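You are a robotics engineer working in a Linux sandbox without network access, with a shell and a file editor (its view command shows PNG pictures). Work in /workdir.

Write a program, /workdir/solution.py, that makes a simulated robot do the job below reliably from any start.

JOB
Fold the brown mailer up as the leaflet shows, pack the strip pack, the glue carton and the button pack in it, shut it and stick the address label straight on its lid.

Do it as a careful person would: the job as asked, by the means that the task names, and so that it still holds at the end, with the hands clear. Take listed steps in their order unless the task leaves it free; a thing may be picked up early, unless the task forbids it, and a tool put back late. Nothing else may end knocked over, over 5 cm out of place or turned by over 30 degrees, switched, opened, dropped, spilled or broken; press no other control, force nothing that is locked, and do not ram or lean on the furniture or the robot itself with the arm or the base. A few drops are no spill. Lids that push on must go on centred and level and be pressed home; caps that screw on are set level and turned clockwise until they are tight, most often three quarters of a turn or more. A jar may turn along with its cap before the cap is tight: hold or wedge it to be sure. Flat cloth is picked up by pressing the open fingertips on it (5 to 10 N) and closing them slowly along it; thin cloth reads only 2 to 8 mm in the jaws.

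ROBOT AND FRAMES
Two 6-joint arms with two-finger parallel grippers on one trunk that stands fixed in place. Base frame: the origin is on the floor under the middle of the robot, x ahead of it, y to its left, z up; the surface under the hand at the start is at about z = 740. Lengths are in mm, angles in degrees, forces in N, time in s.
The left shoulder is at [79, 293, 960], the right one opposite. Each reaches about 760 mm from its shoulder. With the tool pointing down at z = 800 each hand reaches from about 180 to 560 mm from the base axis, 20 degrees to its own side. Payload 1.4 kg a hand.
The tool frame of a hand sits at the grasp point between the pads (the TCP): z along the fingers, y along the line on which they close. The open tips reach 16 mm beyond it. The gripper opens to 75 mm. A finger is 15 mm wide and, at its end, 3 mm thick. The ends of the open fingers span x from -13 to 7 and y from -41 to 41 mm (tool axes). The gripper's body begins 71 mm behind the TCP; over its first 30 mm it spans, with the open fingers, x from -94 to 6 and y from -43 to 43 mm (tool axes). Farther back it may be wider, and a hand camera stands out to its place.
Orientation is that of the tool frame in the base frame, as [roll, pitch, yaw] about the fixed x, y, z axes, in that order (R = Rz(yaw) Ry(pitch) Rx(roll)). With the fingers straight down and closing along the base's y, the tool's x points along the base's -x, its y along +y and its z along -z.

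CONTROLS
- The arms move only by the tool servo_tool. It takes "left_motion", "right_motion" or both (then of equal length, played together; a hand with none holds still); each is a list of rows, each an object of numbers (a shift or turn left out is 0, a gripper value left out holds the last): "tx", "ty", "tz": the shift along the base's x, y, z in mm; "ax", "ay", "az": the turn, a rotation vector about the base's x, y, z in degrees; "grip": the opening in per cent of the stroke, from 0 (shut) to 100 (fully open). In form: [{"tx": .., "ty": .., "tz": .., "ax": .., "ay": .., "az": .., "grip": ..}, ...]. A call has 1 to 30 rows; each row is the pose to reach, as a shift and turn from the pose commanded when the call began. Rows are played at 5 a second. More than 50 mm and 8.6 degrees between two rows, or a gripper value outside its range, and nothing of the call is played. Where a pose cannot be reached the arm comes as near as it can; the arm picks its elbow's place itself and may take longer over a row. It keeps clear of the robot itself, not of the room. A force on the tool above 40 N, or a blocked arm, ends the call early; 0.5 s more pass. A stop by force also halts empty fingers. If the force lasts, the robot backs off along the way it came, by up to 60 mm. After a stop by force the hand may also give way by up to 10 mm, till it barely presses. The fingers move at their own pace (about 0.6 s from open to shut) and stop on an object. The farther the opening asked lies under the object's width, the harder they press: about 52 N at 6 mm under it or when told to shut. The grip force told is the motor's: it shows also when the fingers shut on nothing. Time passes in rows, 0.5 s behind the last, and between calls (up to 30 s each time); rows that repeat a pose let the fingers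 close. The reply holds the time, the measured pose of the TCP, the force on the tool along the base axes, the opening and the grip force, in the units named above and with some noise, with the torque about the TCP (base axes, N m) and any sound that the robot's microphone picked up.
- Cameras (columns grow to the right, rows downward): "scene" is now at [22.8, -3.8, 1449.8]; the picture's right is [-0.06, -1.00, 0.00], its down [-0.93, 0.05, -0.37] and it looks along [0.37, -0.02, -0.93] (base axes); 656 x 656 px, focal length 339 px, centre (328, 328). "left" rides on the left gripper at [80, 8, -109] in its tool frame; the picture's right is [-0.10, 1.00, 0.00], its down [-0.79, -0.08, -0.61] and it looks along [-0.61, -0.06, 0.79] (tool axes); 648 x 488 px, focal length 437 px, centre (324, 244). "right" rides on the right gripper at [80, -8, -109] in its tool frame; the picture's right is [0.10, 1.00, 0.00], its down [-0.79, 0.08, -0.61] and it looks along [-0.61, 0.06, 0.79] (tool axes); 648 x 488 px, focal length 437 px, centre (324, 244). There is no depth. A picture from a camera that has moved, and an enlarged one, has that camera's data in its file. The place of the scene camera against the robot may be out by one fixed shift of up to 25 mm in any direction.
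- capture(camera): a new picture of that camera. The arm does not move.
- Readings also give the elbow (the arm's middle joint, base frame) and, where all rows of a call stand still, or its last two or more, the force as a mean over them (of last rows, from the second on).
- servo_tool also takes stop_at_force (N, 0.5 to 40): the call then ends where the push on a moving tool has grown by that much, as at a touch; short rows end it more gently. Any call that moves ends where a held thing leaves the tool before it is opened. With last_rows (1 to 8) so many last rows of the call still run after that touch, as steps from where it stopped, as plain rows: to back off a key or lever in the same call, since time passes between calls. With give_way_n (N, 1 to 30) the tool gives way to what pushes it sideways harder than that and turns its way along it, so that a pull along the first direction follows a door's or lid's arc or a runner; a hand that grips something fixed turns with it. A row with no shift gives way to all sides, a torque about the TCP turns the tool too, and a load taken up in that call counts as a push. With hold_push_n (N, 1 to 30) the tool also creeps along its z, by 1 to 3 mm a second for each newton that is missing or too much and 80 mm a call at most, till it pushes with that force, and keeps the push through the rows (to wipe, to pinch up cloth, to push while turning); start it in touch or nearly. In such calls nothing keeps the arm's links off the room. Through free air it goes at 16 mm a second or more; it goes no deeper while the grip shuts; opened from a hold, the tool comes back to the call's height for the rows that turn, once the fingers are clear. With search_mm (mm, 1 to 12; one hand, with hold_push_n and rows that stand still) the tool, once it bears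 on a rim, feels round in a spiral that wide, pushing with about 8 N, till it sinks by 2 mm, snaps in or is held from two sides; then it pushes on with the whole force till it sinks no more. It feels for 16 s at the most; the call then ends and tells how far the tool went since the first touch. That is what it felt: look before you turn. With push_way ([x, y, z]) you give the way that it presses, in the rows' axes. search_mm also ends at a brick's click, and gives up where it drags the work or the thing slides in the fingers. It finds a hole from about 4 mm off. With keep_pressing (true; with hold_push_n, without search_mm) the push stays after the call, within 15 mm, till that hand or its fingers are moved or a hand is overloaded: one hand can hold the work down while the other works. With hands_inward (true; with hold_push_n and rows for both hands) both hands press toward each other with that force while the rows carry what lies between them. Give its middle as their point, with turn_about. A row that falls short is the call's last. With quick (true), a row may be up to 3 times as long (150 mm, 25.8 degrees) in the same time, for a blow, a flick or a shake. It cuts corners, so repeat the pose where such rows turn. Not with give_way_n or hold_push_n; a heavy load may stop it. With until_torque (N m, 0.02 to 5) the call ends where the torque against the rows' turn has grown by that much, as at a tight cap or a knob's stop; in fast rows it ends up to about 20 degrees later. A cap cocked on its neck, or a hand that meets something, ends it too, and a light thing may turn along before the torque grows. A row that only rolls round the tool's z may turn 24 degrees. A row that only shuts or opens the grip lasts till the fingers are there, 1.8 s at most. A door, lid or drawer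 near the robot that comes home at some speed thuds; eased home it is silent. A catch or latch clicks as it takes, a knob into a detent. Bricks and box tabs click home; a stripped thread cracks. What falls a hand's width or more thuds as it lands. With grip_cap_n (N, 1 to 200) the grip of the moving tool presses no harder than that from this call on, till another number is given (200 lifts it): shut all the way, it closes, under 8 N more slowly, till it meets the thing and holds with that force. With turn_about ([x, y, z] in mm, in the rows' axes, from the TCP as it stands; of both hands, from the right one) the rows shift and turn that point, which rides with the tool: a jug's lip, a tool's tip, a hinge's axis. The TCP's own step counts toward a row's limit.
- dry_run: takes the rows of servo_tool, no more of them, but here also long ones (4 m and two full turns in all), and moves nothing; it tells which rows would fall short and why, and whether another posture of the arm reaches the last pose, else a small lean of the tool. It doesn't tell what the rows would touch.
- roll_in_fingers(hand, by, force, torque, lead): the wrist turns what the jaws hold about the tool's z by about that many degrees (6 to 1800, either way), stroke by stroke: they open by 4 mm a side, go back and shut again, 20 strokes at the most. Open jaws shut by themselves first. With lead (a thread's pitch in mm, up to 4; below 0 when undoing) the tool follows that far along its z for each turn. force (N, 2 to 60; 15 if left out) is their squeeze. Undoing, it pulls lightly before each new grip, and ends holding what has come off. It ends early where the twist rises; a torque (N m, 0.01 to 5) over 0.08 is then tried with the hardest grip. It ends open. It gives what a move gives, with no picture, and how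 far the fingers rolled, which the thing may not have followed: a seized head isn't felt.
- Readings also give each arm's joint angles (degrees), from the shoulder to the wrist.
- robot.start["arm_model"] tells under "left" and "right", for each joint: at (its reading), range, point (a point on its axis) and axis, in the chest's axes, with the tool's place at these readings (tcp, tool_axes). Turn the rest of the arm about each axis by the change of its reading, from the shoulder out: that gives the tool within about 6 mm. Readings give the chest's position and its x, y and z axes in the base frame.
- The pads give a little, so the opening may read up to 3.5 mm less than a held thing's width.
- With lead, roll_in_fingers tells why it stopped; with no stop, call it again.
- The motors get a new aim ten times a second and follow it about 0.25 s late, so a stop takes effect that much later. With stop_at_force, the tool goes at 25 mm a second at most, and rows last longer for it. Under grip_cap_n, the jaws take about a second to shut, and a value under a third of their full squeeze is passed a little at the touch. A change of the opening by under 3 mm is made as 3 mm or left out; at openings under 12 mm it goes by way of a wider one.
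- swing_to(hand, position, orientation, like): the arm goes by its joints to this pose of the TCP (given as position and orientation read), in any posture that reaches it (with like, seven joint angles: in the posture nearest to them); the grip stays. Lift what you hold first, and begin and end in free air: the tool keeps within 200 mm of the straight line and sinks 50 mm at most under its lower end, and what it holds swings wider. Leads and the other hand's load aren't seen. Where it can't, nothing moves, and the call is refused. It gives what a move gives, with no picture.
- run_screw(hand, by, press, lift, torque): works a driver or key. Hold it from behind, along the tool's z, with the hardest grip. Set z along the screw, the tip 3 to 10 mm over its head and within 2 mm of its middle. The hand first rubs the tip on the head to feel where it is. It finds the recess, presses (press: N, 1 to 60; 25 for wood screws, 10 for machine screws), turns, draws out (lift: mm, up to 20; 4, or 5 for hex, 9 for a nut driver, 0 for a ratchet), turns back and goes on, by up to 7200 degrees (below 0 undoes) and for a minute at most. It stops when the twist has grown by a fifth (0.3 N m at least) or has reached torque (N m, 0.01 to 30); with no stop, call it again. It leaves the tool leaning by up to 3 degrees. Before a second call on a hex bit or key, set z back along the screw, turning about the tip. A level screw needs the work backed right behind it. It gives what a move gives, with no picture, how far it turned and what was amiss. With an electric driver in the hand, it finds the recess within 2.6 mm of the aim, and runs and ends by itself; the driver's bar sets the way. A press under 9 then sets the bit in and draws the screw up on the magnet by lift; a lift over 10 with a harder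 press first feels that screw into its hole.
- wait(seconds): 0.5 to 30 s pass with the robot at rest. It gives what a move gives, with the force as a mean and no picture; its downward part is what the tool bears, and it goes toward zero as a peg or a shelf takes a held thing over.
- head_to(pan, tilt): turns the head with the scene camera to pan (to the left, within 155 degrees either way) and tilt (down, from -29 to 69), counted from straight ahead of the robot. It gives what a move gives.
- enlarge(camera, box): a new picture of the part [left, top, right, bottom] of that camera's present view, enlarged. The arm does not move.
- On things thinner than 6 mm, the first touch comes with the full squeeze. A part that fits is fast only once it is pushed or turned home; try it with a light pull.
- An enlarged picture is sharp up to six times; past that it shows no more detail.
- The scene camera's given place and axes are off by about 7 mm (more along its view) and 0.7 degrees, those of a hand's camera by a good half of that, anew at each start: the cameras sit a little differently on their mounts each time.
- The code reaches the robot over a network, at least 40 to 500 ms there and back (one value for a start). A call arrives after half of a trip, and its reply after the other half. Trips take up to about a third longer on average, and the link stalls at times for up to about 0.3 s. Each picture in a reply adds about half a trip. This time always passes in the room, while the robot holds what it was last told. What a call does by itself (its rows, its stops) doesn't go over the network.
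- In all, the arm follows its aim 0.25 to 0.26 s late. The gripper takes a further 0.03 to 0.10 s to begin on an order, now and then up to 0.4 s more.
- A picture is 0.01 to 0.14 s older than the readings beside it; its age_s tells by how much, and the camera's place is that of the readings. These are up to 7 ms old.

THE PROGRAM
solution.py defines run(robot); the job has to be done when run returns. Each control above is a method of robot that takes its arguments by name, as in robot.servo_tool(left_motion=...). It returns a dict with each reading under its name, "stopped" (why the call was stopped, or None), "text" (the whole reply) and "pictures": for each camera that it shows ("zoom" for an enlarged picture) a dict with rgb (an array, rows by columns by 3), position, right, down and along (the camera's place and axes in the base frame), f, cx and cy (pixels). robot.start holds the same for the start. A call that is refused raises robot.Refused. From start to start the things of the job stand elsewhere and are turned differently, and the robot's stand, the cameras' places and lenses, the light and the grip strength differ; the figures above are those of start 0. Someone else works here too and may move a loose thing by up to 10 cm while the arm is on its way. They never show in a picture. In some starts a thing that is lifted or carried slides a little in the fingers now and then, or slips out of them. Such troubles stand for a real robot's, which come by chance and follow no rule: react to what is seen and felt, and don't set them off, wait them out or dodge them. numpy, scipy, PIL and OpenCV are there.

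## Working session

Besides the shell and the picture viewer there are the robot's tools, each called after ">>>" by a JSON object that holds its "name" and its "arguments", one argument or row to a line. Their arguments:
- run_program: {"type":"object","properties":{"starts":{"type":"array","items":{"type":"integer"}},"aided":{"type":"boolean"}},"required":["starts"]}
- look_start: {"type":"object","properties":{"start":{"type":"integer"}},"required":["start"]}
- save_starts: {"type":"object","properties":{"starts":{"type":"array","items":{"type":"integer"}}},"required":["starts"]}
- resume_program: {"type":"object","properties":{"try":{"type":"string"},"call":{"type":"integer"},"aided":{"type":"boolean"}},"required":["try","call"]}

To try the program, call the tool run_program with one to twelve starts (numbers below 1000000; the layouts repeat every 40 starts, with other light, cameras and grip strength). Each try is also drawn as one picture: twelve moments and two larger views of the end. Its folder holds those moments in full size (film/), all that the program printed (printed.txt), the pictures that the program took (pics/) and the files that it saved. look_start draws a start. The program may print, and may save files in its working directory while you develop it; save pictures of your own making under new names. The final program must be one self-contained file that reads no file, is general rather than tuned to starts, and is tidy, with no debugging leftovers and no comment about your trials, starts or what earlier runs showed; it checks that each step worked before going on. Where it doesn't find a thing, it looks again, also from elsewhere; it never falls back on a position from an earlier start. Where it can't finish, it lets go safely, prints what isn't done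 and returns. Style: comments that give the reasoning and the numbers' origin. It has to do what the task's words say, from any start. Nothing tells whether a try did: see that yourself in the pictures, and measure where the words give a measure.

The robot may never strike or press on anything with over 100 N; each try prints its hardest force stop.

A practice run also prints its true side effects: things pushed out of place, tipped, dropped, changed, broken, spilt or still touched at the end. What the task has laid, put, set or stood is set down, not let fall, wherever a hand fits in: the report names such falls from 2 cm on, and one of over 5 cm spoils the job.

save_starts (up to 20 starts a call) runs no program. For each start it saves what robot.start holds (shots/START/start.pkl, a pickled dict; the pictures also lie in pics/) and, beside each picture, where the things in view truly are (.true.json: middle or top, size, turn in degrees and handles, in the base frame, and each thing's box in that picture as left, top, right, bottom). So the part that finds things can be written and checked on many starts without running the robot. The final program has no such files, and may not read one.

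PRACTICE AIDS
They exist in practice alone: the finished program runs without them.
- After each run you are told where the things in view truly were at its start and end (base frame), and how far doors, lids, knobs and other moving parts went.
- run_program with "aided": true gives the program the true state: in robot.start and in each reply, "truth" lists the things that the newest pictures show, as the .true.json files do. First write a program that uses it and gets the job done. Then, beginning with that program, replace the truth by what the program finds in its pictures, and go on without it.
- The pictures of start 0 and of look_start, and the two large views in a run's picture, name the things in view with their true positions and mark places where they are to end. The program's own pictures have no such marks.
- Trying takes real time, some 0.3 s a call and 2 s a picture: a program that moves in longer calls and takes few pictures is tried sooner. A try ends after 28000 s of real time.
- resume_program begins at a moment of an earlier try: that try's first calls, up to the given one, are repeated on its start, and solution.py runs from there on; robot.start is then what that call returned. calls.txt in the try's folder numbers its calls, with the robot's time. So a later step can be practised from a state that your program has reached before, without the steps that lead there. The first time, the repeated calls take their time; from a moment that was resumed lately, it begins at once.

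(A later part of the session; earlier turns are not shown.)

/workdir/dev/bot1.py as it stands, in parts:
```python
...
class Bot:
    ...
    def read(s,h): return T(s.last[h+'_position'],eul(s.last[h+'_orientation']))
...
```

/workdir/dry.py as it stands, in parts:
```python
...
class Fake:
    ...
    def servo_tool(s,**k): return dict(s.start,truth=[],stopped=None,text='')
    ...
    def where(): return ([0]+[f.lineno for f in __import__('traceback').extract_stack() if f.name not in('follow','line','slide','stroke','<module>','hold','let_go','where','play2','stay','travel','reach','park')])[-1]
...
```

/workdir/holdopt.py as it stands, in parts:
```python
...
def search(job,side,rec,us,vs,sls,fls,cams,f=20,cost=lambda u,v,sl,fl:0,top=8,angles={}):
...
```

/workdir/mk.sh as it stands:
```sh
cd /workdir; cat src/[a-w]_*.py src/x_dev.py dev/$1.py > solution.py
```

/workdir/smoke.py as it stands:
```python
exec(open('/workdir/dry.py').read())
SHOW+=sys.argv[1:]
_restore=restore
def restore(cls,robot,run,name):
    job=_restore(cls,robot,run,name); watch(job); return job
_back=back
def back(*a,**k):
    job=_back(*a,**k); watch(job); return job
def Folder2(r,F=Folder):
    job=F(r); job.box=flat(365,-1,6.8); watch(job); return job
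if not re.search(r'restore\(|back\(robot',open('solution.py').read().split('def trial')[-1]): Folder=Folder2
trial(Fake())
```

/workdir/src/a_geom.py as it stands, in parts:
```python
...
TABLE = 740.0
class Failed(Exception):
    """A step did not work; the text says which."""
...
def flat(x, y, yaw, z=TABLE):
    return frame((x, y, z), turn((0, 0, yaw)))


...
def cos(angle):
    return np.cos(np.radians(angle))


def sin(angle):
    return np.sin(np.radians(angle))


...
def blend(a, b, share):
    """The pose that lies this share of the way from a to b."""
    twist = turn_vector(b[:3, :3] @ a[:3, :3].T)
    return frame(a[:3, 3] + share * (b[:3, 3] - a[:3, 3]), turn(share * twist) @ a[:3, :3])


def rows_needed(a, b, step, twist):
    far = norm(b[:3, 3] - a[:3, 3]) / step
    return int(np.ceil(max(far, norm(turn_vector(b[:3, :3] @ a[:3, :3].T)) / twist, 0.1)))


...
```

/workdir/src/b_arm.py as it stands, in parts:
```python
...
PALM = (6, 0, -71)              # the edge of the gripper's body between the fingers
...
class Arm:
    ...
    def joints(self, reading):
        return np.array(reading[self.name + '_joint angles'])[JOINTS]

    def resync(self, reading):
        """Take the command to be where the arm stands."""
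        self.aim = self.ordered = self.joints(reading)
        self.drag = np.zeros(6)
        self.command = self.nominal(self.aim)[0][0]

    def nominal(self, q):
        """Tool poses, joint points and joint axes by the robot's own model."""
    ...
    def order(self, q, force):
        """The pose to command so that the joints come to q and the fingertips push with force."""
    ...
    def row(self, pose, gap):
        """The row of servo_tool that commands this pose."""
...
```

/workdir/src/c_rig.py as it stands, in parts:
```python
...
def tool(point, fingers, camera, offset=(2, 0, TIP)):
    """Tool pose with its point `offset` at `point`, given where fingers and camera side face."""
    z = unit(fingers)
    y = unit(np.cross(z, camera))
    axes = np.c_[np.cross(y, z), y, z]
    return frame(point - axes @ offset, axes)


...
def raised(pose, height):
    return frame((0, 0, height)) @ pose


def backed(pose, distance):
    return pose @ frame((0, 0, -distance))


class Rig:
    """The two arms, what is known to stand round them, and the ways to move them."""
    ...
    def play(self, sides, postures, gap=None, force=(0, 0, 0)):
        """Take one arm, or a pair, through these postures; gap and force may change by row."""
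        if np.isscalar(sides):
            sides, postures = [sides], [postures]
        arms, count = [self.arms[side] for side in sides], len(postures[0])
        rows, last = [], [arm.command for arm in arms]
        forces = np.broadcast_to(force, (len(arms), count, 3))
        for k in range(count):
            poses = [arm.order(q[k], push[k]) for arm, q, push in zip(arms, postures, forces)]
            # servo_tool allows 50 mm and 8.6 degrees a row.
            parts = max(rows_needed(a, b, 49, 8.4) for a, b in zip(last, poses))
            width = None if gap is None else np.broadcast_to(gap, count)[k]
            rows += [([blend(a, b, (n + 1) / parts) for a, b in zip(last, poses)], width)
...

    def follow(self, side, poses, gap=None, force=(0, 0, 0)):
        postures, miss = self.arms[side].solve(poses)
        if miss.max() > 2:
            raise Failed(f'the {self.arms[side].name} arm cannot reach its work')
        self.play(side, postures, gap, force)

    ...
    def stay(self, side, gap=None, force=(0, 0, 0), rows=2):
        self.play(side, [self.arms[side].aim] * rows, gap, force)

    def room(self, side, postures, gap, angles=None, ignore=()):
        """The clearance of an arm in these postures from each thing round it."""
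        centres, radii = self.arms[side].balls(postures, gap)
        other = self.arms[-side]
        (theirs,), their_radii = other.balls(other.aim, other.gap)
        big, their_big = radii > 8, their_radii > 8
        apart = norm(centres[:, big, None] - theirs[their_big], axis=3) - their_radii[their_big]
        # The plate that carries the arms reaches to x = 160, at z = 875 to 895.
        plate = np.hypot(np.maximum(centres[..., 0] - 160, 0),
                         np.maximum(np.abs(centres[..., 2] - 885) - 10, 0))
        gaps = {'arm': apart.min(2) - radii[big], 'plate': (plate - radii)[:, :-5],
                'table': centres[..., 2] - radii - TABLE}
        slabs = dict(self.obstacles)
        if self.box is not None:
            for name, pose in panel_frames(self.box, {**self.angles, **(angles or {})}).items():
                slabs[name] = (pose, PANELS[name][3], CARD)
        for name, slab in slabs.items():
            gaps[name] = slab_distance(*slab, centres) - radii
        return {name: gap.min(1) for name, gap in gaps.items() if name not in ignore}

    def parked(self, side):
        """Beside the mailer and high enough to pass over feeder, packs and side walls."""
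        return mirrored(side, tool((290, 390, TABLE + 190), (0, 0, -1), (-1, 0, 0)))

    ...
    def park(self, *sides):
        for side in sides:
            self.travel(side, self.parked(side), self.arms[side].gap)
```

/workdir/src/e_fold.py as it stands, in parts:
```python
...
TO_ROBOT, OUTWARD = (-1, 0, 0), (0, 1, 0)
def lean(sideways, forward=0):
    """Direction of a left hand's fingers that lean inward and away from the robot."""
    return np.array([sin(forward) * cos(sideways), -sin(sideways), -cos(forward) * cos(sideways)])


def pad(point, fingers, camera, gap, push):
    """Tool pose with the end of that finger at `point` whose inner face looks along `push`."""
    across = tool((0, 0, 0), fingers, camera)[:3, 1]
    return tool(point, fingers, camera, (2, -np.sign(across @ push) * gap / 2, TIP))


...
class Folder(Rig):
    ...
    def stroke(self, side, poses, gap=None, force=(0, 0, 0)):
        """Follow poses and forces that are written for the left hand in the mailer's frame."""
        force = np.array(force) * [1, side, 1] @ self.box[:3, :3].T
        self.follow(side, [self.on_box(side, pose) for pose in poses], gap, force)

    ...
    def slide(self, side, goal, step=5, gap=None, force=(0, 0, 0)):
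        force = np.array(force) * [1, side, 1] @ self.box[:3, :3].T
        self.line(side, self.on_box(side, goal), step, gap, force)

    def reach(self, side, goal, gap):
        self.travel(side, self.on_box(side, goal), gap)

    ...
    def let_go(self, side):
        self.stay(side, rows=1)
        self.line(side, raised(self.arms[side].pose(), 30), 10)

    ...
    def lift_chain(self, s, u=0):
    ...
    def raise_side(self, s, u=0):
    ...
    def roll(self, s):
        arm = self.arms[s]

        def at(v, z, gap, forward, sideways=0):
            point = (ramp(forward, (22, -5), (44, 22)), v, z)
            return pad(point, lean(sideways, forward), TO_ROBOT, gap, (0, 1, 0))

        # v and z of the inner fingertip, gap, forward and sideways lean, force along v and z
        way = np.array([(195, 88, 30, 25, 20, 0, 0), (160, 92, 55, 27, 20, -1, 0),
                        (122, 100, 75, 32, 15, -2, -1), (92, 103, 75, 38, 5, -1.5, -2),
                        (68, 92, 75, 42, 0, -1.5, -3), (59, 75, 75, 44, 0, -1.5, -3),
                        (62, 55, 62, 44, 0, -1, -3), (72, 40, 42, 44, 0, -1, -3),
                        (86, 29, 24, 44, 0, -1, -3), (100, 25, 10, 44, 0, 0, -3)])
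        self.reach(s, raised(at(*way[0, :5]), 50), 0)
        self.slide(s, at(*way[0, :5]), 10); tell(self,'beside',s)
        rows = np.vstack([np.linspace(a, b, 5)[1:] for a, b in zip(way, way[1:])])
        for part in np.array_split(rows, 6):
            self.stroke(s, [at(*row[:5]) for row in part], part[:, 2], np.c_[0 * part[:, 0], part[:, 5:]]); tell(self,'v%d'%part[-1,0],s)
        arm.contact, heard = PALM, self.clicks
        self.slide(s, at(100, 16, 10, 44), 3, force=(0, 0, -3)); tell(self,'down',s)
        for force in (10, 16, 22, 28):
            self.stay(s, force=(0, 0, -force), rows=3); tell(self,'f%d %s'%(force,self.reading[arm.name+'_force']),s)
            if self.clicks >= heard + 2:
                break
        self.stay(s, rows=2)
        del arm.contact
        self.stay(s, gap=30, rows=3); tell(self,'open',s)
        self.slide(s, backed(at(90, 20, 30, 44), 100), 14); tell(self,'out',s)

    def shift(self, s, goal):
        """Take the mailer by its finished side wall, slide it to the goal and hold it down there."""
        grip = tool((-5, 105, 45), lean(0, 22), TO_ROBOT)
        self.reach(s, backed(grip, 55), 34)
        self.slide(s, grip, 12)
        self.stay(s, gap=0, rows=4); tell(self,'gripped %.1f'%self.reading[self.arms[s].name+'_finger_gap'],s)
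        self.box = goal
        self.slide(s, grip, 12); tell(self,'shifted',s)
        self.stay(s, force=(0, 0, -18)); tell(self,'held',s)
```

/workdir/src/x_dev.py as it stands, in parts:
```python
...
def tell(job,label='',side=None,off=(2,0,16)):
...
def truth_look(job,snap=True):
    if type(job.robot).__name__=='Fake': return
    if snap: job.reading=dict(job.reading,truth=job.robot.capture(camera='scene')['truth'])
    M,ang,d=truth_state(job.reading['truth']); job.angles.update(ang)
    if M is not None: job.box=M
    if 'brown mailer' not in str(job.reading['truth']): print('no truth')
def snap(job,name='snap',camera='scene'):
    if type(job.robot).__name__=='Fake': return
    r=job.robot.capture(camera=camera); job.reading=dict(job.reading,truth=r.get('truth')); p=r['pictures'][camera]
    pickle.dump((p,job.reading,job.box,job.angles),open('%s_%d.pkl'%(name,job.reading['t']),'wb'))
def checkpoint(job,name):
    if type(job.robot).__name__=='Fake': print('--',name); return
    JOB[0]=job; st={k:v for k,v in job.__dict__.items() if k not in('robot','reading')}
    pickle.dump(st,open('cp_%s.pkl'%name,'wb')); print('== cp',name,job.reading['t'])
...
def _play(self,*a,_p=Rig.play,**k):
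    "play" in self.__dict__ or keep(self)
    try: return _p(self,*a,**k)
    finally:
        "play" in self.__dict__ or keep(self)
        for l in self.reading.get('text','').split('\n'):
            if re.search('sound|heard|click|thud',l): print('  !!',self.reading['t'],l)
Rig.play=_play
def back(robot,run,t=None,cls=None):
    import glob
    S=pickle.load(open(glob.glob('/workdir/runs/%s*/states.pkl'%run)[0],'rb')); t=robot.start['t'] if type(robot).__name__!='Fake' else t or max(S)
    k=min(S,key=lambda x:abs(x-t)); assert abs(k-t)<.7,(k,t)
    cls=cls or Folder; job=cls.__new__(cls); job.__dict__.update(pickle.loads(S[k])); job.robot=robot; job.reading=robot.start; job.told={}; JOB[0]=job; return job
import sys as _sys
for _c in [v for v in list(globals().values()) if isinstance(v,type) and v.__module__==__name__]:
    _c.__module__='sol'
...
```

```bash
cd /workdir && python3 - <<'E'
s=open('src/c_rig.py').read()
a=s.index("        arms, count = [self.arms[side] for side in sides]"); b=s.index("    def follow(")
s=s[:a]+'''        count = len(postures[0])
        forces = np.broadcast_to(force, (len(sides), count, 3))
        goals = [{side: (self.arms[side].order(q[k], push[k]), width)
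                  for side, q, push in zip(sides, postures, forces)}
                 for k, width in enumerate(np.broadcast_to(gap, count))]
        while goals:
            goals = self.send(goals)

    def send(self, goals):
        """One call of servo_tool toward these goals, {side: (pose, gap)}; returns those left."""
        rows, reached, last = [], [], {side: self.arms[side].command for side in goals[0]}
        for k, goal in enumerate(goals[:30]):
            # servo_tool allows 30 rows of 50 mm and 8.6 degrees.
            parts = max(rows_needed(last[side], goal[side][0], 49, 8.4) for side in goal)
            rows += [{side: (blend(last[side], pose, (n + 1) / parts), gap)
                      for side, (pose, gap) in goal.items()} for n in range(parts)]
            reached += [k] * (parts - 1) + [k + 1]
            last = {side: pose for side, (pose, _) in goal.items()}
        del rows[30:]
        self.reading = self.robot.servo_tool(**{
            self.arms[side].name + '_motion': [self.arms[side].row(*row[side]) for row in rows]
            for side in last})
        self.clicks += self.reading['text'].count('click')
        for side, (pose, gap) in rows[-1].items():
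            self.arms[side].command = pose
            self.arms[side].gap = self.arms[side].gap if gap is None else gap
        why = self.reading['stopped'] or ''
        # Card that slides between the jaws counts as a lost load. That ends the call and takes
        # the push off both hands, so both are sent on to where they were meant to be.
        slipped = re.search(r'row (\\d+).*left the tool', why)
        if slipped:
            holding = {side: (arm.command, None) for side, arm in self.arms.items()}
            for arm in self.arms.values():
                arm.command = arm.nominal(arm.joints(self.reading))[0][0]
            done = min(reached[min(int(slipped[1]), len(rows)) - 1], len(goals) - 1)
            return [{**holding, **goal} for goal in goals[done:]]
        if why or 'short by' in self.reading['text']:
            for side in self.arms if why else last:
                self.arms[side].resync(self.reading)
            raise Failed('an arm was stopped on its way')
        return goals[reached[len(rows) - 1]:]

'''+s[b:]
s=s.replace("tool((290, 390, TABLE + 190), (0, 0, -1), (-1, 0, 0))","tool((330, 390, TABLE + 190), (sin(20), 0, -cos(20)), (-1, 0, 0))")
open('src/c_rig.py','w').write(s)
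s=open('src/x_dev.py').read()
s=s.replace("Rig.play=_play","""Rig.play=_play
def _send(self,goals,_s=Rig.send):
    try: return _s(self,goals)
    finally:
        for l in self.reading.get('text','').split('\\n'):
            if re.search('sound|heard|click|thud|left the tool',l): print('  !!',self.reading['t'],l[:70])
Rig.send=_send""").replace("""        for l in self.reading.get('text','').split('\\n'):
            if re.search('sound|heard|click|thud',l): print('  !!',self.reading['t'],l)
""","")
open('src/x_dev.py','w').write(s)
E
cat > dev/f1.py <<'E'
def trial(robot):
    job=back(robot,'050'); fake=type(robot).__name__=='Fake'
    if not fake: job.arms[-1].resync(robot.start)
    job.let_go(-1); job.park(-1); truth_look(job); tell(job,'left done')
    job.shift(1,flat(412,75,-3)); truth_look(job); checkpoint(job,'shifted')
    job.lift_chain(-1,-30)
    if fake: job.angles.update({('top',-1):17,('inner',-1):0})
    if job.angles['top',-1]<8: return
    job.raise_side(-1,-30); checkpoint(job,'lifted')
    if fake: job.angles.update({('outer',-1):46,('top',-1):35,('inner',-1):5})
    if job.angles['outer',-1]<20: return
    job.roll(-1); job.park(-1); truth_look(job); tell(job,'end')
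E
sh mk.sh f1; python3 smoke.py lid tuck back | grep -v 'floor\|be\|inn'
```

```text
-- shifted
-- lifted
738 R 3   {'Rfe': '-2@0', 'Rout': '-1@0'}
```

>>> {"name": "resume_program", "arguments": {
  "try": "050_start36",
  "call": 249,
  "aided": true
}}

```text
start 36: the program ran to its end; ended at 632 s after 52 calls; force stops 0; side effects: ml box left side is still touched; ml box left inner is still touched; picture: runs/053_start36/film.png
truly, at the start (base frame, mm): brown mailer middle [365.0, -1.0, 741.0], turned -83.0 degrees; strip pack middle [617.0, 342.0, 757.0], turned -90.0 degrees; brown mailer inside top [369.0, 0.0, 743.0], turned -83.0 degrees; glue carton middle [542.0, 343.0, 757.0], turned -90.0 degrees; button pack middle [467.0, 343.0, 757.0], turned -90.0 degrees; address label middle [374.0, -343.0, 815.0], turned -82.0 degrees; brown mailer right front ear middle [280.0, -147.0, 741.0], turned to -0.0 degrees (shut 90.0, open 0.0); brown mailer right outer wall middle [382.0, -145.0, 741.0], turned to 0.0 degrees (shut 90.0, open 0.0); brown mailer front wall middle [263.0, -13.0, 741.0], turned to 0.0 degrees (shut 90.0, open 0.0); brown mailer right wall top middle [387.0, -184.0, 741.0], turned to 0.0 degrees (shut 90.0, open 0.0); brown mailer right inner wall middle [391.0, -223.0, 741.0], turned to 0.0 degrees (shut 90.0, open 0.0); brown mailer right back ear middle [482.0, -123.0, 741.0], turned to 0.0 degrees (shut 90.0, open 0.0); brown mailer back wall middle [467.0, 11.0, 741.0], turned to -0.0 degrees (shut 90.0, open 0.0); brown mailer left front ear middle [248.0, 121.0, 741.0], turned to -0.0 degrees (shut 90.0, open 0.0); label feeder middle [406.0, -338.0, 777.0], turned -82.0 degrees; brown mailer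 left outer wall middle [348.0, 143.0, 741.0], turned to 0.0 degrees (shut 90.0, open 0.0)
truly, at the end (base frame, mm): brown mailer middle [411.0, 76.0, 742.0], turned -94.0 degrees; strip pack middle [617.0, 342.0, 757.0], turned -90.0 degrees; brown mailer inside top [415.0, 76.0, 744.0], turned -94.0 degrees; button pack middle [467.0, 343.0, 757.0], turned -90.0 degrees; address label middle [374.0, -343.0, 815.0], turned -82.0 degrees; brown mailer left wall top middle [418.0, 181.0, 815.0], turned to 81.4 degrees (shut 90.0, open 0.0); brown mailer left inner wall middle [418.0, 178.0, 780.0], turned to 98.9 degrees (shut 90.0, open 0.0); brown mailer left outer wall middle [418.0, 184.0, 778.0], turned to 89.7 degrees (shut 90.0, open 0.0); brown mailer left front ear middle [380.0, 183.0, 778.0], turned to 89.6 degrees (shut 90.0, open 0.0); brown mailer left lid wing middle [491.0, 197.0, 880.0], turned to -0.3 degrees (shut 90.0, open 0.0); brown mailer front wall middle [344.0, 81.0, 778.0], turned to 88.0 degrees (shut 90.0, open 0.0); brown mailer back wall middle [479.0, 72.0, 779.0], turned to 88.0 degrees (shut 90.0, open 0.0); brown mailer lid middle [483.0, 72.0, 880.0], turned to -0.7 degrees (shut 90.0, open 0.0); label feeder middle [406.0, -338.0, 777.0], turned -82.0 degrees; order picking board middle [542.0, 343.0, 744.0], turned -90.0 degrees; brown mailer right inner wall middle [404.0, -40.0, 815.0], turned to 59.6 degrees (shut 90.0, open 0.0)
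truly, parts that move: brown mailer right front ear turns from 90 (shut) to 0 (open) degrees: -0 at the start, -0 to 90 on the way, 87.3 at the end; brown mailer right outer wall turns from 90 (shut) to 0 (open) degrees: 0 at the start, -1.7 to 90.3 on the way, 51.5 at the end; brown mailer front wall turns from 90 (shut) to 0 (open) degrees: 0 at the start, 0 to 88 on the way, 88 at the end; brown mailer right wall top turns from 90 (shut) to 0 (open) degrees: 0 at the start, 0 to 98.4 on the way, 54.8 at the end; brown mailer right inner wall turns from 90 (shut) to 0 (open) degrees: 0 at the start, -1.8 to 105.5 on the way, 59.6 at the end; brown mailer right back ear turns from 90 (shut) to 0 (open) degrees: 0 at the start, 0 to 90 on the way, 85.7 at the end; brown mailer back wall turns from 90 (shut) to 0 (open) degrees: -0 at the start, -0 to 88 on the way, 88 at the end; brown mailer left front ear turns from 90 (shut) to 0 (open) degrees: -0 at the start, -0 to 90 on the way, 89.6 at the end
543 left done  box[413.    6.4  -7.4   0. ] Ltop=81 Lfe=90 Linn=98 Lout=90 Lbe=90 front=88 back=88
551 gripped 8.6 [-2.  -0.2 -3.2] Rfe=86
553 shifted [-1.3 -2.2 -2.8] box[413.3  71.7  -3.    0. ]
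554 held [-4.  -1.1 -4. ]
== cp shifted 554.1
562 push [-3.6 -7.8 -1.6] box[412.1  72.1  -3.2   1. ] Rout=-2
564 up 18 [-2.2  1.  -3.3] Rinn=3 Rtop=4 Rout=4
566 up 36 [-2.9 -3.4 -2. ] Rinn=10 Rtop=10 Rout=5
568 up 54 [ -4.6 -12.7  -4.1] box[411.   73.   -3.7   0. ] Rinn=15 Rtop=16
570 up 69 [ -6.1 -11.4  -2.9] Rinn=18 Rtop=40 Rout=-1
573 off [-4.6 -2.3 -3.9] Rinn=6 Rtop=17
575 beside [-5.  -3.7 -5.3]
578 load 1.3 [-2.3  0.8 -3.5] Rinn=8 Rtop=24
580 load 1.8 [-1.4 -2.6 -3.4] Rinn=14 Rtop=34 Rbe=85
581 load 1.6 [0.2 1.6 0.4] Rinn=17 Rtop=46 Rout=7
583 load 1.5 [ 1.3  0.9 -0.1] Rtop=59
585 pinched 2.2 [ 2.1  2.3 -2.4] box[410.7  75.   -4.    0. ] Rinn=12 Rtop=67
587 outer 34 [ 2.   4.7 -0.7] Rinn=7 Rtop=42 Rout=38
589 outer 64 [ 2.6  6.  -2. ] box[410.7  75.   -4.    2. ] Rinn=2 Rtop=24 Rout=66
591 outer 94 [ 2.9 -0.1 -3.4] Rinn=-2 Rtop=10 Rout=90 Rfe=90
593 eased [ 2.3  0.8 -3.4] Rinn=5 Rtop=30 Rout=48 Rfe=87
595 open [ 1.8 -0.  -3.3] Rout=42
596 off [-1.5 -0.6 -3.9]
== cp lifted 596.3
602 beside [-4.2 -2.2 -6.1]
604 v141 [-3.7  4.8 -1.1] Rtop=40 Rinn=6 Rout=60 Rbe=87
606 v92 [-11.1   5.7  -8.5] Rtop=46 Rout=90 Rbe=90
608 v63 [-13.4  -6.1 -15.2] box[410.3  75.   -4.    0. ] Rtop=95 Rinn=12 Rfe=90
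610 v62 [-5.   8.3 -4.1] Rtop=98 Rinn=21
612 v79 [-1.   3.4 -2.5] Rinn=53
614 v100 [-0.4  6.5  5.6] Rinn=91 Rtop=79
616 down [ 0.   5.5 12.2] box[412.   76.   -3.2   0. ] Rinn=100 Rtop=72
618 f10 [-7.0, -1.2, 22.9] [-1.8  6.3  9.8]
619 f16 [-7.4, -0.3, 26.1] [-3.1  6.9  8.5] Rinn=103 Rtop=71
620 f22 [-7.0, -1.7, 29.2] [-7.5  3.   0.6]
622 f28 [-9.6, -1.9, 31.0] [-8.2  2.1 -0.5]
625 open [0.7 4.1 3.6] Rinn=83 Rtop=84
627 out [ 0.9  0.1 -4. ] Rinn=60 Rfe=87 Rtop=55 Rout=52 Rbe=86
632 end
```

```bash
cd /workdir && grep -n " 60[0-9]\.\| 61[0-4]\." runs/053_start36/calls.txt && cat > dev/f1.py <<'E'
def trial(robot):
    job=back(robot,'053',606.0); fake=type(robot).__name__=='Fake'; s=-1; self=job; snap(job)
    def at(v, z, gap, forward, sideways=0):
        return pad((-5, v, z), lean(sideways, forward), TO_ROBOT, gap, (0, 1, 0))
    def g(): return 'gap %.1f F%.0f'%(job.reading['right_finger_gap'],job.reading['right_grasp_force'])
    way = np.array([(92, 103, 75, 38, 5, -1.5, -2),(62, 90, 75, 30, 0, -1.5, -3), (48, 66, 75, 24, 0, -1.5, -3),
                        (50, 42, 72, 22, 0, -1, -3), (63, 25, 52, 22, 0, -1, -3),(80, 14, 30, 22, 0, 0, -2)])
    rows = np.vstack([np.linspace(a, b, 5)[1:] for a, b in zip(way, way[1:])])
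    for part in np.array_split(rows, 5):
        self.stroke(s, [at(*row[:5]) for row in part], part[:, 2], np.c_[0 * part[:, 0], part[:, 5:]]); tell(self,'v%d '%part[-1,0]+g(),s)
    for gap in (22,16,12,0):
        self.stroke(s,[at(110-max(gap,9),12,max(gap,9),22)]*3,gap); tell(self,g(),s)
    snap(job,'sq','right')
    self.stay(s,gap=13,rows=4); tell(self,g(),s)
    self.stay(s,gap=30,rows=3); tell(self,g(),s)
E
sh mk.sh f1; python3 - <<'E'
import pickle
print([t for t in pickle.load(open('/workdir/runs/053_start36/states.pkl','rb')) if 600<t<615])
E
```

```text
285:285 601.8 s servo_tool
286:286 603.8 s servo_tool
287:287 605.8 s servo_tool
288:288 607.8 s servo_tool
289:289 609.8 s servo_tool
290:290 612.4 s servo_tool
291:291 614.4 s servo_tool
[601.8, 603.8, 605.8, 607.8, 609.8, 612.4, 614.4]
```

>>> {"name": "resume_program", "arguments": {
  "try": "053_start36",
  "call": 287,
  "aided": true
}}

```text
start 36: the program ran to its end; ended at 628 s after 15 calls; force stops 0; side effects: ml box left side is still touched; ml box left inner is still touched; picture: runs/054_start36/film.png
truly, at the start (base frame, mm): brown mailer middle [365.0, -1.0, 741.0], turned -83.0 degrees; strip pack middle [617.0, 342.0, 757.0], turned -90.0 degrees; brown mailer inside top [369.0, 0.0, 743.0], turned -83.0 degrees; glue carton middle [542.0, 343.0, 757.0], turned -90.0 degrees; button pack middle [467.0, 343.0, 757.0], turned -90.0 degrees; address label middle [374.0, -343.0, 815.0], turned -82.0 degrees; brown mailer right front ear middle [280.0, -147.0, 741.0], turned to -0.0 degrees (shut 90.0, open 0.0); brown mailer right outer wall middle [382.0, -145.0, 741.0], turned to 0.0 degrees (shut 90.0, open 0.0); brown mailer front wall middle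 [263.0, -13.0, 741.0], turned to 0.0 degrees (shut 90.0, open 0.0); brown mailer right wall top middle [387.0, -184.0, 741.0], turned to 0.0 degrees (shut 90.0, open 0.0); brown mailer right inner wall middle [391.0, -223.0, 741.0], turned to 0.0 degrees (shut 90.0, open 0.0); brown mailer right back ear middle [482.0, -123.0, 741.0], turned to 0.0 degrees (shut 90.0, open 0.0); brown mailer back wall middle [467.0, 11.0, 741.0], turned to -0.0 degrees (shut 90.0, open 0.0); brown mailer left front ear middle [248.0, 121.0, 741.0], turned to -0.0 degrees (shut 90.0, open 0.0); label feeder middle [406.0, -338.0, 777.0], turned -82.0 degrees; brown mailer left outer wall middle [348.0, 143.0, 741.0], turned to 0.0 degrees (shut 90.0, open 0.0)
truly, at the end (base frame, mm): brown mailer middle [411.0, 76.0, 742.0], turned -94.0 degrees; strip pack middle [617.0, 342.0, 757.0], turned -90.0 degrees; brown mailer inside top [415.0, 76.0, 743.0], turned -94.0 degrees; button pack middle [467.0, 343.0, 757.0], turned -90.0 degrees; brown mailer right outer wall middle [404.0, -32.0, 779.0], turned to 89.9 degrees (shut 90.0, open 0.0); brown mailer right inner wall middle [404.0, -25.0, 782.0], turned to 109.5 degrees (shut 90.0, open 0.0); brown mailer left wall top middle [418.0, 181.0, 815.0], turned to 81.4 degrees (shut 90.0, open 0.0); brown mailer left inner wall middle [418.0, 178.0, 780.0], turned to 98.9 degrees (shut 90.0, open 0.0); brown mailer left outer wall middle [418.0, 184.0, 778.0], turned to 89.7 degrees (shut 90.0, open 0.0); brown mailer right front ear middle [366.0, -26.0, 779.0], turned to 89.6 degrees (shut 90.0, open 0.0); brown mailer left front ear middle [380.0, 184.0, 778.0], turned to 89.6 degrees (shut 90.0, open 0.0); brown mailer right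 wall top middle [404.0, -29.0, 817.0], turned to 69.3 degrees (shut 90.0, open 0.0); brown mailer left lid wing middle [493.0, 196.0, 880.0], turned to -0.3 degrees (shut 90.0, open 0.0); brown mailer front wall middle [343.0, 81.0, 778.0], turned to 87.0 degrees (shut 90.0, open 0.0); brown mailer back wall middle [479.0, 72.0, 779.0], turned to 87.1 degrees (shut 90.0, open 0.0); brown mailer right lid wing middle [476.0, -53.0, 881.0], turned to 1.2 degrees (shut 90.0, open 0.0)
truly, parts that move: brown mailer right front ear turns from 90 (shut) to 0 (open) degrees: -0 at the start, -0 to 90 on the way, 89.6 at the end; brown mailer right outer wall turns from 90 (shut) to 0 (open) degrees: 0 at the start, -1.7 to 90.3 on the way, 89.9 at the end; brown mailer front wall turns from 90 (shut) to 0 (open) degrees: 0 at the start, 0 to 87.9 on the way, 87 at the end; brown mailer right wall top turns from 90 (shut) to 0 (open) degrees: 0 at the start, 0 to 99.8 on the way, 69.3 at the end; brown mailer right inner wall turns from 90 (shut) to 0 (open) degrees: 0 at the start, -1.8 to 110.4 on the way, 109.5 at the end; brown mailer right back ear turns from 90 (shut) to 0 (open) degrees: 0 at the start, 0 to 90 on the way, 89.6 at the end; brown mailer back wall turns from 90 (shut) to 0 (open) degrees: -0 at the start, -0 to 87.9 on the way, 87.1 at the end; brown mailer left front ear turns from 90 (shut) to 0 (open) degrees: -0 at the start, -0 to 90 on the way, 89.6 at the end
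608 v62 gap 74.8 F0 [-0.7  0.5 -6.1] box[410.   75.   -4.2   1. ] Ltop=82 Linn=99 Lout=90 Rtop=70 Lfe=90 Rinn=13 Lbe=90 Rout=90 Rfe=90 Rbe=90
610 v48 gap 75.1 F0 [-0.2  2.2 -5.6] Rtop=94
611 v50 gap 72.1 F0 [-0.4  5.9  0.3] Rinn=20 Rtop=100
613 v63 gap 52.4 F0 [-1.9  7.4 -2.1] Rinn=40
615 v80 gap 30.0 F1 [-2.   2.7 -1.6] Rinn=62
617 gap 23.2 F9 [-0.2  4.8  3.2] Rinn=80 Rtop=86
  !! 618.3 stopped in row 3 (right hand): the held thing left the tool; the comma
620 gap 14.6 F14 [-0.4  4.3  4. ] Rinn=102 Rtop=72
  !! 621.6 stopped in row 3 (right hand): the held thing left the tool; the comma
623 gap 11.6 F1 [0.6 2.5 2.9] Rinn=110 Rtop=69
624 gap 8.6 F53 [-0.1  4.2  2.6]
626 gap 12.7 F0 [0.4 3.6 2.6] front=87
628 gap 29.7 F0 [0.4 3.6 2.6]
```

```bash
cd /workdir && python3 - <<'E'
s=open('src/e_fold.py').read()
a=s.index("        way = np.array([(195"); b=s.index("    def shift(")
s=s[:a]+'''        way = np.array([(195, 88, 30, 22, 20, 0, 0), (160, 92, 55, 22, 20, -1, 0),
                        (122, 100, 75, 22, 15, -2, -1), (90, 103, 75, 22, 5, -1.5, -2),
                        (62, 90, 75, 22, 0, -1.5, -3), (48, 66, 75, 22, 0, -1.5, -3),
                        (50, 42, 72, 22, 0, -1, -3), (63, 25, 52, 22, 0, -1, -3),
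                        (80, 14, 30, 22, 0, 0, -2), (101, 11, 9, 22, 0, 0, -2)])
        self.reach(s, raised(at(*way[0, :5]), 50), 30)
        self.slide(s, at(*way[0, :5]), 10); tell(self,'beside',s)
        rows = np.vstack([np.linspace(a, b, 5)[1:] for a, b in zip(way, way[1:])])
        for part in np.array_split(rows, 3):
            self.stroke(s, [at(*row[:5]) for row in part], np.where(part[:, 2] < 15, 0, part[:, 2]),
                        np.c_[0 * part[:, 0], part[:, 5:]]); tell(self,'v%d'%part[-1,0],s)
        heard = self.clicks
        self.stay(s, gap=0, rows=4); tell(self,'gap %.1f'%self.reading[arm.name+'_finger_gap'],s)
        self.stay(s, gap=14, rows=3)
        self.slide(s, at(98, 30, 14, 44), 6); tell(self,'leaned',s)
        arm.contact = PALM
        self.slide(s, at(98, 18, 14, 44), 3, force=(0, 0, -3)); tell(self,'down',s)
        for force in (10, 16, 22, 28):
            self.stay(s, force=(0, 0, -force), rows=3); tell(self,'f%d %s'%(force,self.reading[arm.name+'_force']),s)
            if self.clicks >= heard + 2:
                break
        self.stay(s, rows=2)
        del arm.contact
        self.stay(s, gap=30, rows=2); tell(self,'open',s)
        self.slide(s, backed(at(90, 20, 30, 44), 100), 14); tell(self,'out',s)

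'''+s[b:]
open('src/e_fold.py','w').write(s)
E
grep -n " 59[3-9]\." runs/053_start36/calls.txt; cat > dev/f1.py <<'E'
def trial(robot):
    job=back(robot,'053',596.3); snap(job)
    job.roll(-1); job.park(-1); truth_look(job); tell(job,'end')
E
sh mk.sh f1;  python3 smoke.py lid tuck back | grep -v 'floor\|be\|inn'
```

```text
281:281 593.1 s servo_tool
282:282 594.7 s servo_tool
283:283 596.3 s servo_tool
284:284 599.8 s servo_tool
729 R 12   {'Rout': '-4@11'}
736 R 4   {'Rfe': '0@3'}
738 R 3   {'Rfe': '0@0'}
738 R 3   {'Rfe': '0@0'}
738 R 3   {'Rfe': '0@0'}
738 R 3   {'Rfe': '0@0'}
741 R 2   {'Rfe': '0@0'}
743 R 2   {'Rfe': '0@0'}
```

>>> {"name": "resume_program", "arguments": {
  "try": "053_start36",
  "call": 283,
  "aided": true
}}

```text
start 36: the program ran to its end; ended at 636 s after 19 calls; force stops 0; side effects: ml box left side is still touched; ml box left inner is still touched; picture: runs/055_start36/film.png
truly, at the start (base frame, mm): brown mailer middle [365.0, -1.0, 741.0], turned -83.0 degrees; strip pack middle [617.0, 342.0, 757.0], turned -90.0 degrees; brown mailer inside top [369.0, 0.0, 743.0], turned -83.0 degrees; glue carton middle [542.0, 343.0, 757.0], turned -90.0 degrees; button pack middle [467.0, 343.0, 757.0], turned -90.0 degrees; address label middle [374.0, -343.0, 815.0], turned -82.0 degrees; brown mailer right front ear middle [280.0, -147.0, 741.0], turned to -0.0 degrees (shut 90.0, open 0.0); brown mailer right outer wall middle [382.0, -145.0, 741.0], turned to 0.0 degrees (shut 90.0, open 0.0); brown mailer front wall middle [263.0, -13.0, 741.0], turned to 0.0 degrees (shut 90.0, open 0.0); brown mailer right wall top middle [387.0, -184.0, 741.0], turned to 0.0 degrees (shut 90.0, open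 0.0); brown mailer right inner wall middle [391.0, -223.0, 741.0], turned to 0.0 degrees (shut 90.0, open 0.0); brown mailer right back ear middle [482.0, -123.0, 741.0], turned to 0.0 degrees (shut 90.0, open 0.0); brown mailer back wall middle [467.0, 11.0, 741.0], turned to -0.0 degrees (shut 90.0, open 0.0); brown mailer left front ear middle [248.0, 121.0, 741.0], turned to -0.0 degrees (shut 90.0, open 0.0); label feeder middle [406.0, -338.0, 777.0], turned -82.0 degrees; brown mailer left outer wall middle [348.0, 143.0, 741.0], turned to 0.0 degrees (shut 90.0, open 0.0)
truly, at the end (base frame, mm): brown mailer middle [411.0, 76.0, 742.0], turned -94.0 degrees; strip pack middle [617.0, 342.0, 757.0], turned -90.0 degrees; brown mailer inside top [415.0, 76.0, 744.0], turned -94.0 degrees; button pack middle [467.0, 343.0, 757.0], turned -90.0 degrees; address label middle [374.0, -343.0, 815.0], turned -82.0 degrees; brown mailer left wall top middle [418.0, 181.0, 815.0], turned to 81.6 degrees (shut 90.0, open 0.0); brown mailer left inner wall middle [418.0, 178.0, 779.0], turned to 98.8 degrees (shut 90.0, open 0.0); brown mailer left outer wall middle [418.0, 184.0, 778.0], turned to 89.7 degrees (shut 90.0, open 0.0); brown mailer left front ear middle [380.0, 184.0, 778.0], turned to 89.6 degrees (shut 90.0, open 0.0); brown mailer left lid wing middle [491.0, 196.0, 880.0], turned to -0.3 degrees (shut 90.0, open 0.0); brown mailer front wall middle [343.0, 81.0, 778.0], turned to 88.0 degrees (shut 90.0, open 0.0); brown mailer back wall middle [478.0, 72.0, 779.0], turned to 88.0 degrees (shut 90.0, open 0.0); brown mailer lid middle [483.0, 72.0, 880.0], turned to -0.7 degrees (shut 90.0, open 0.0); label feeder middle [406.0, -338.0, 777.0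], turned -82.0 degrees; brown mailer right inner wall middle [404.0, -24.0, 782.0], turned to 108.7 degrees (shut 90.0, open 0.0); brown mailer right wall top middle [404.0, -28.0, 817.0], turned to 69.5 degrees (shut 90.0, open 0.0)
truly, parts that move: brown mailer right front ear turns from 90 (shut) to 0 (open) degrees: -0 at the start, -0 to 90 on the way, 89.6 at the end; brown mailer right outer wall turns from 90 (shut) to 0 (open) degrees: 0 at the start, -1.7 to 90.3 on the way, 89.9 at the end; brown mailer front wall turns from 90 (shut) to 0 (open) degrees: 0 at the start, 0 to 88 on the way, 88 at the end; brown mailer right wall top turns from 90 (shut) to 0 (open) degrees: 0 at the start, 0 to 99.8 on the way, 69.5 at the end; brown mailer right inner wall turns from 90 (shut) to 0 (open) degrees: 0 at the start, -1.8 to 109.7 on the way, 108.7 at the end; brown mailer right back ear turns from 90 (shut) to 0 (open) degrees: 0 at the start, 0 to 90 on the way, 89.6 at the end; brown mailer back wall turns from 90 (shut) to 0 (open) degrees: -0 at the start, -0 to 88 on the way, 88 at the end; brown mailer left front ear turns from 90 (shut) to 0 (open) degrees: -0 at the start, -0 to 90 on the way, 89.6 at the end
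602 beside [-4.5 -1.6 -5.7] box[410.1  74.8  -4.1   1. ] Ltop=82 Linn=98 Lout=90 Lfe=90 Rinn=5 Lbe=90 Rtop=30 Rout=42 front=88
605 v90 [ 0.1  5.7 -3.2] Rtop=42 Rinn=6 Rout=88 Rfe=90
609 v50 [-1.9  3.6 -3.1] Rinn=25 Rtop=100 Rout=90 Rbe=90
612 v101 [1.1 4.9 6.2] box[411.   76.   -3.7   0. ] Rinn=110 Rtop=70
614 gap 8.6 [1.3 4.1 6.5]
617 leaned [-12.3   1.9  -7.8]
619 down [-8.3  0.6  0.6]
620 f10 [-1.0, 0.5, 17.7] [-9.8  1.9 -0.6]
622 f16 [-3.6, -2.1, 23.4] [-10.4   1.8  -2.6]
623 f22 [-4.1, -1.1, 27.4] [-15.3  -2.4 -10.5]
624 f28 [-5.1, -0.6, 26.8] [-15.5  -2.2 -10.6]
627 open [-5.1  3.2  2.4]
630 out [-0.1  1.8 -2.1]
635 end  back=88
```

```bash
cd /workdir && python3 - <<'E'
s=open('src/c_rig.py').read()
s=s.replace('''    def room(self''','''    def squeeze(self, side, force, rows=4):
        """Shut the jaws with no more than this force, which also caps all later grips."""
        arm = self.arms[side]
        self.send([{side: (arm.command, 0)}] * rows, grip_cap_n=force)

    def room(self''')
s=s.replace("def send(self, goals):","def send(self, goals, **options):").replace("            for side in last})","            for side in last}, **options)")
s=s.replace('''        self.send([{side: (arm.command, 0)}] * rows, grip_cap_n=force)
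''','''        goals = [{side: (arm.command, 0)}] * rows
        while goals:
            goals = self.send(goals, grip_cap_n=force)
''')
open('src/c_rig.py','w').write(s)
s=open('src/x_dev.py').read()
s=s.replace("def _send(self,goals,_s=Rig.send):\n    try: return _s(self,goals)","def _send(self,goals,_s=Rig.send,**k):\n    try: return _s(self,goals,**k)")
open('src/x_dev.py','w').write(s)
E
grep -n " 61[1-5]\." runs/055_start36/calls.txt; cat > dev/f1.py <<'E'
def trial(robot):
    job=back(robot,'055',614); snap(job); s=-1
    def g(): return 'gap %.1f F%.0f'%(job.reading['right_finger_gap'],job.reading['right_grasp_force'])
    job.squeeze(s,7); tell(job,g(),s)
    for f in (8,14,20):
        job.stay(s,force=(0,0,-f),rows=3); tell(job,g(),s)
    job.stay(s,rows=2); job.stay(s,gap=30,rows=4); tell(job,g(),s)
E
sh mk.sh f1
```

```text
289:289 612.5 s servo_tool
290:290 614.0 s servo_tool
291:291 615.4 s servo_tool
```

>>> {"name": "resume_program", "arguments": {
  "try": "055_start36",
  "call": 290,
  "aided": true
}}

```text
start 36: the program ran to its end; ended at 624 s after 7 calls; force stops 0; side effects: ml box left side is still touched; ml box left inner is still touched; picture: runs/056_start36/film.png
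truly, at the start (base frame, mm): brown mailer middle [365.0, -1.0, 741.0], turned -83.0 degrees; strip pack middle [617.0, 342.0, 757.0], turned -90.0 degrees; brown mailer inside top [369.0, 0.0, 743.0], turned -83.0 degrees; glue carton middle [542.0, 343.0, 757.0], turned -90.0 degrees; button pack middle [467.0, 343.0, 757.0], turned -90.0 degrees; address label middle [374.0, -343.0, 815.0], turned -82.0 degrees; brown mailer right front ear middle [280.0, -147.0, 741.0], turned to -0.0 degrees (shut 90.0, open 0.0); brown mailer right outer wall middle [382.0, -145.0, 741.0], turned to 0.0 degrees (shut 90.0, open 0.0); brown mailer front wall middle [263.0, -13.0, 741.0], turned to 0.0 degrees (shut 90.0, open 0.0); brown mailer right wall top middle [387.0, -184.0, 741.0], turned to 0.0 degrees (shut 90.0, open 0.0); brown mailer right inner wall middle [391.0, -223.0, 741.0], turned to 0.0 degrees (shut 90.0, open 0.0); brown mailer right back ear middle [482.0, -123.0, 741.0], turned to 0.0 degrees (shut 90.0, open 0.0); brown mailer back wall middle [467.0, 11.0, 741.0], turned to -0.0 degrees (shut 90.0, open 0.0); brown mailer left front ear middle [248.0, 121.0, 741.0], turned to -0.0 degrees (shut 90.0, open 0.0); label feeder middle [406.0, -338.0, 777.0], turned -82.0 degrees; brown mailer left outer wall middle [348.0, 143.0, 741.0], turned to 0.0 degrees (shut 90.0, open 0.0)
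truly, at the end (base frame, mm): brown mailer middle [411.0, 76.0, 742.0], turned -94.0 degrees; strip pack middle [617.0, 342.0, 757.0], turned -90.0 degrees; brown mailer inside top [415.0, 76.0, 743.0], turned -94.0 degrees; glue carton middle [542.0, 343.0, 757.0], turned -90.0 degrees; button pack middle [467.0, 343.0, 757.0], turned -90.0 degrees; brown mailer right outer wall middle [404.0, -32.0, 779.0], turned to 89.7 degrees (shut 90.0, open 0.0); brown mailer right inner wall middle [404.0, -25.0, 780.0], turned to 98.8 degrees (shut 90.0, open 0.0); brown mailer left wall top middle [418.0, 181.0, 815.0], turned to 81.4 degrees (shut 90.0, open 0.0); brown mailer left inner wall middle [418.0, 178.0, 780.0], turned to 98.9 degrees (shut 90.0, open 0.0); brown mailer left outer wall middle [418.0, 184.0, 778.0], turned to 89.7 degrees (shut 90.0, open 0.0); brown mailer right front ear middle [367.0, -26.0, 778.0], turned to 89.6 degrees (shut 90.0, open 0.0); brown mailer left front ear middle [381.0, 183.0, 777.0], turned to 89.6 degrees (shut 90.0, open 0.0); brown mailer right wall top middle [404.0, -29.0, 816.0], turned to 80.5 degrees (shut 90.0, open 0.0); brown mailer left lid wing middle [490.0, 196.0, 880.0], turned to -0.3 degrees (shut 90.0, open 0.0); brown mailer front wall middle [344.0, 80.0, 778.0], turned to 88.6 degrees (shut 90.0, open 0.0); brown mailer back wall middle [478.0, 71.0, 779.0], turned to 88.6 degrees (shut 90.0, open 0.0)
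truly, parts that move: brown mailer right front ear turns from 90 (shut) to 0 (open) degrees: -0 at the start, -0 to 90 on the way, 89.6 at the end; brown mailer right outer wall turns from 90 (shut) to 0 (open) degrees: 0 at the start, 0 to 90.3 on the way, 89.7 at the end; brown mailer front wall turns from 90 (shut) to 0 (open) degrees: 0 at the start, 0 to 88.6 on the way, 88.6 at the end; brown mailer right wall top turns from 90 (shut) to 0 (open) degrees: 0 at the start, 0 to 99.8 on the way, 80.5 at the end; brown mailer right inner wall turns from 90 (shut) to 0 (open) degrees: 0 at the start, 0 to 109.7 on the way, 98.8 at the end; brown mailer right back ear turns from 90 (shut) to 0 (open) degrees: 0 at the start, 0 to 90 on the way, 89.6 at the end; brown mailer back wall turns from 90 (shut) to 0 (open) degrees: -0 at the start, -0 to 88.6 on the way, 88.6 at the end; brown mailer left front ear turns from 90 (shut) to 0 (open) degrees: -0 at the start, -0 to 89.6 on the way, 89.6 at the end
616 gap 9.2 F9 [1.1 4.8 6.5] box[410.8  75.9  -3.7   0. ] Rout=90 Rinn=110 Ltop=81 Linn=99 Lout=90 Rfe=90 Lfe=90 Rtop=71 Rbe=90 front=88
617 gap 9.5 F10 [-0.3  4.8  4.2] Rinn=105 Rtop=75
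619 gap 9.5 F10 [-2.9  4.   1.3] Rinn=100 Rtop=80
  !! 620.7 heard: click, click
621 gap 10.0 F6 [-6.4  3.8 -6.2]
624 gap 29.7 F0 [-2.2  2.6 -1.9]
```

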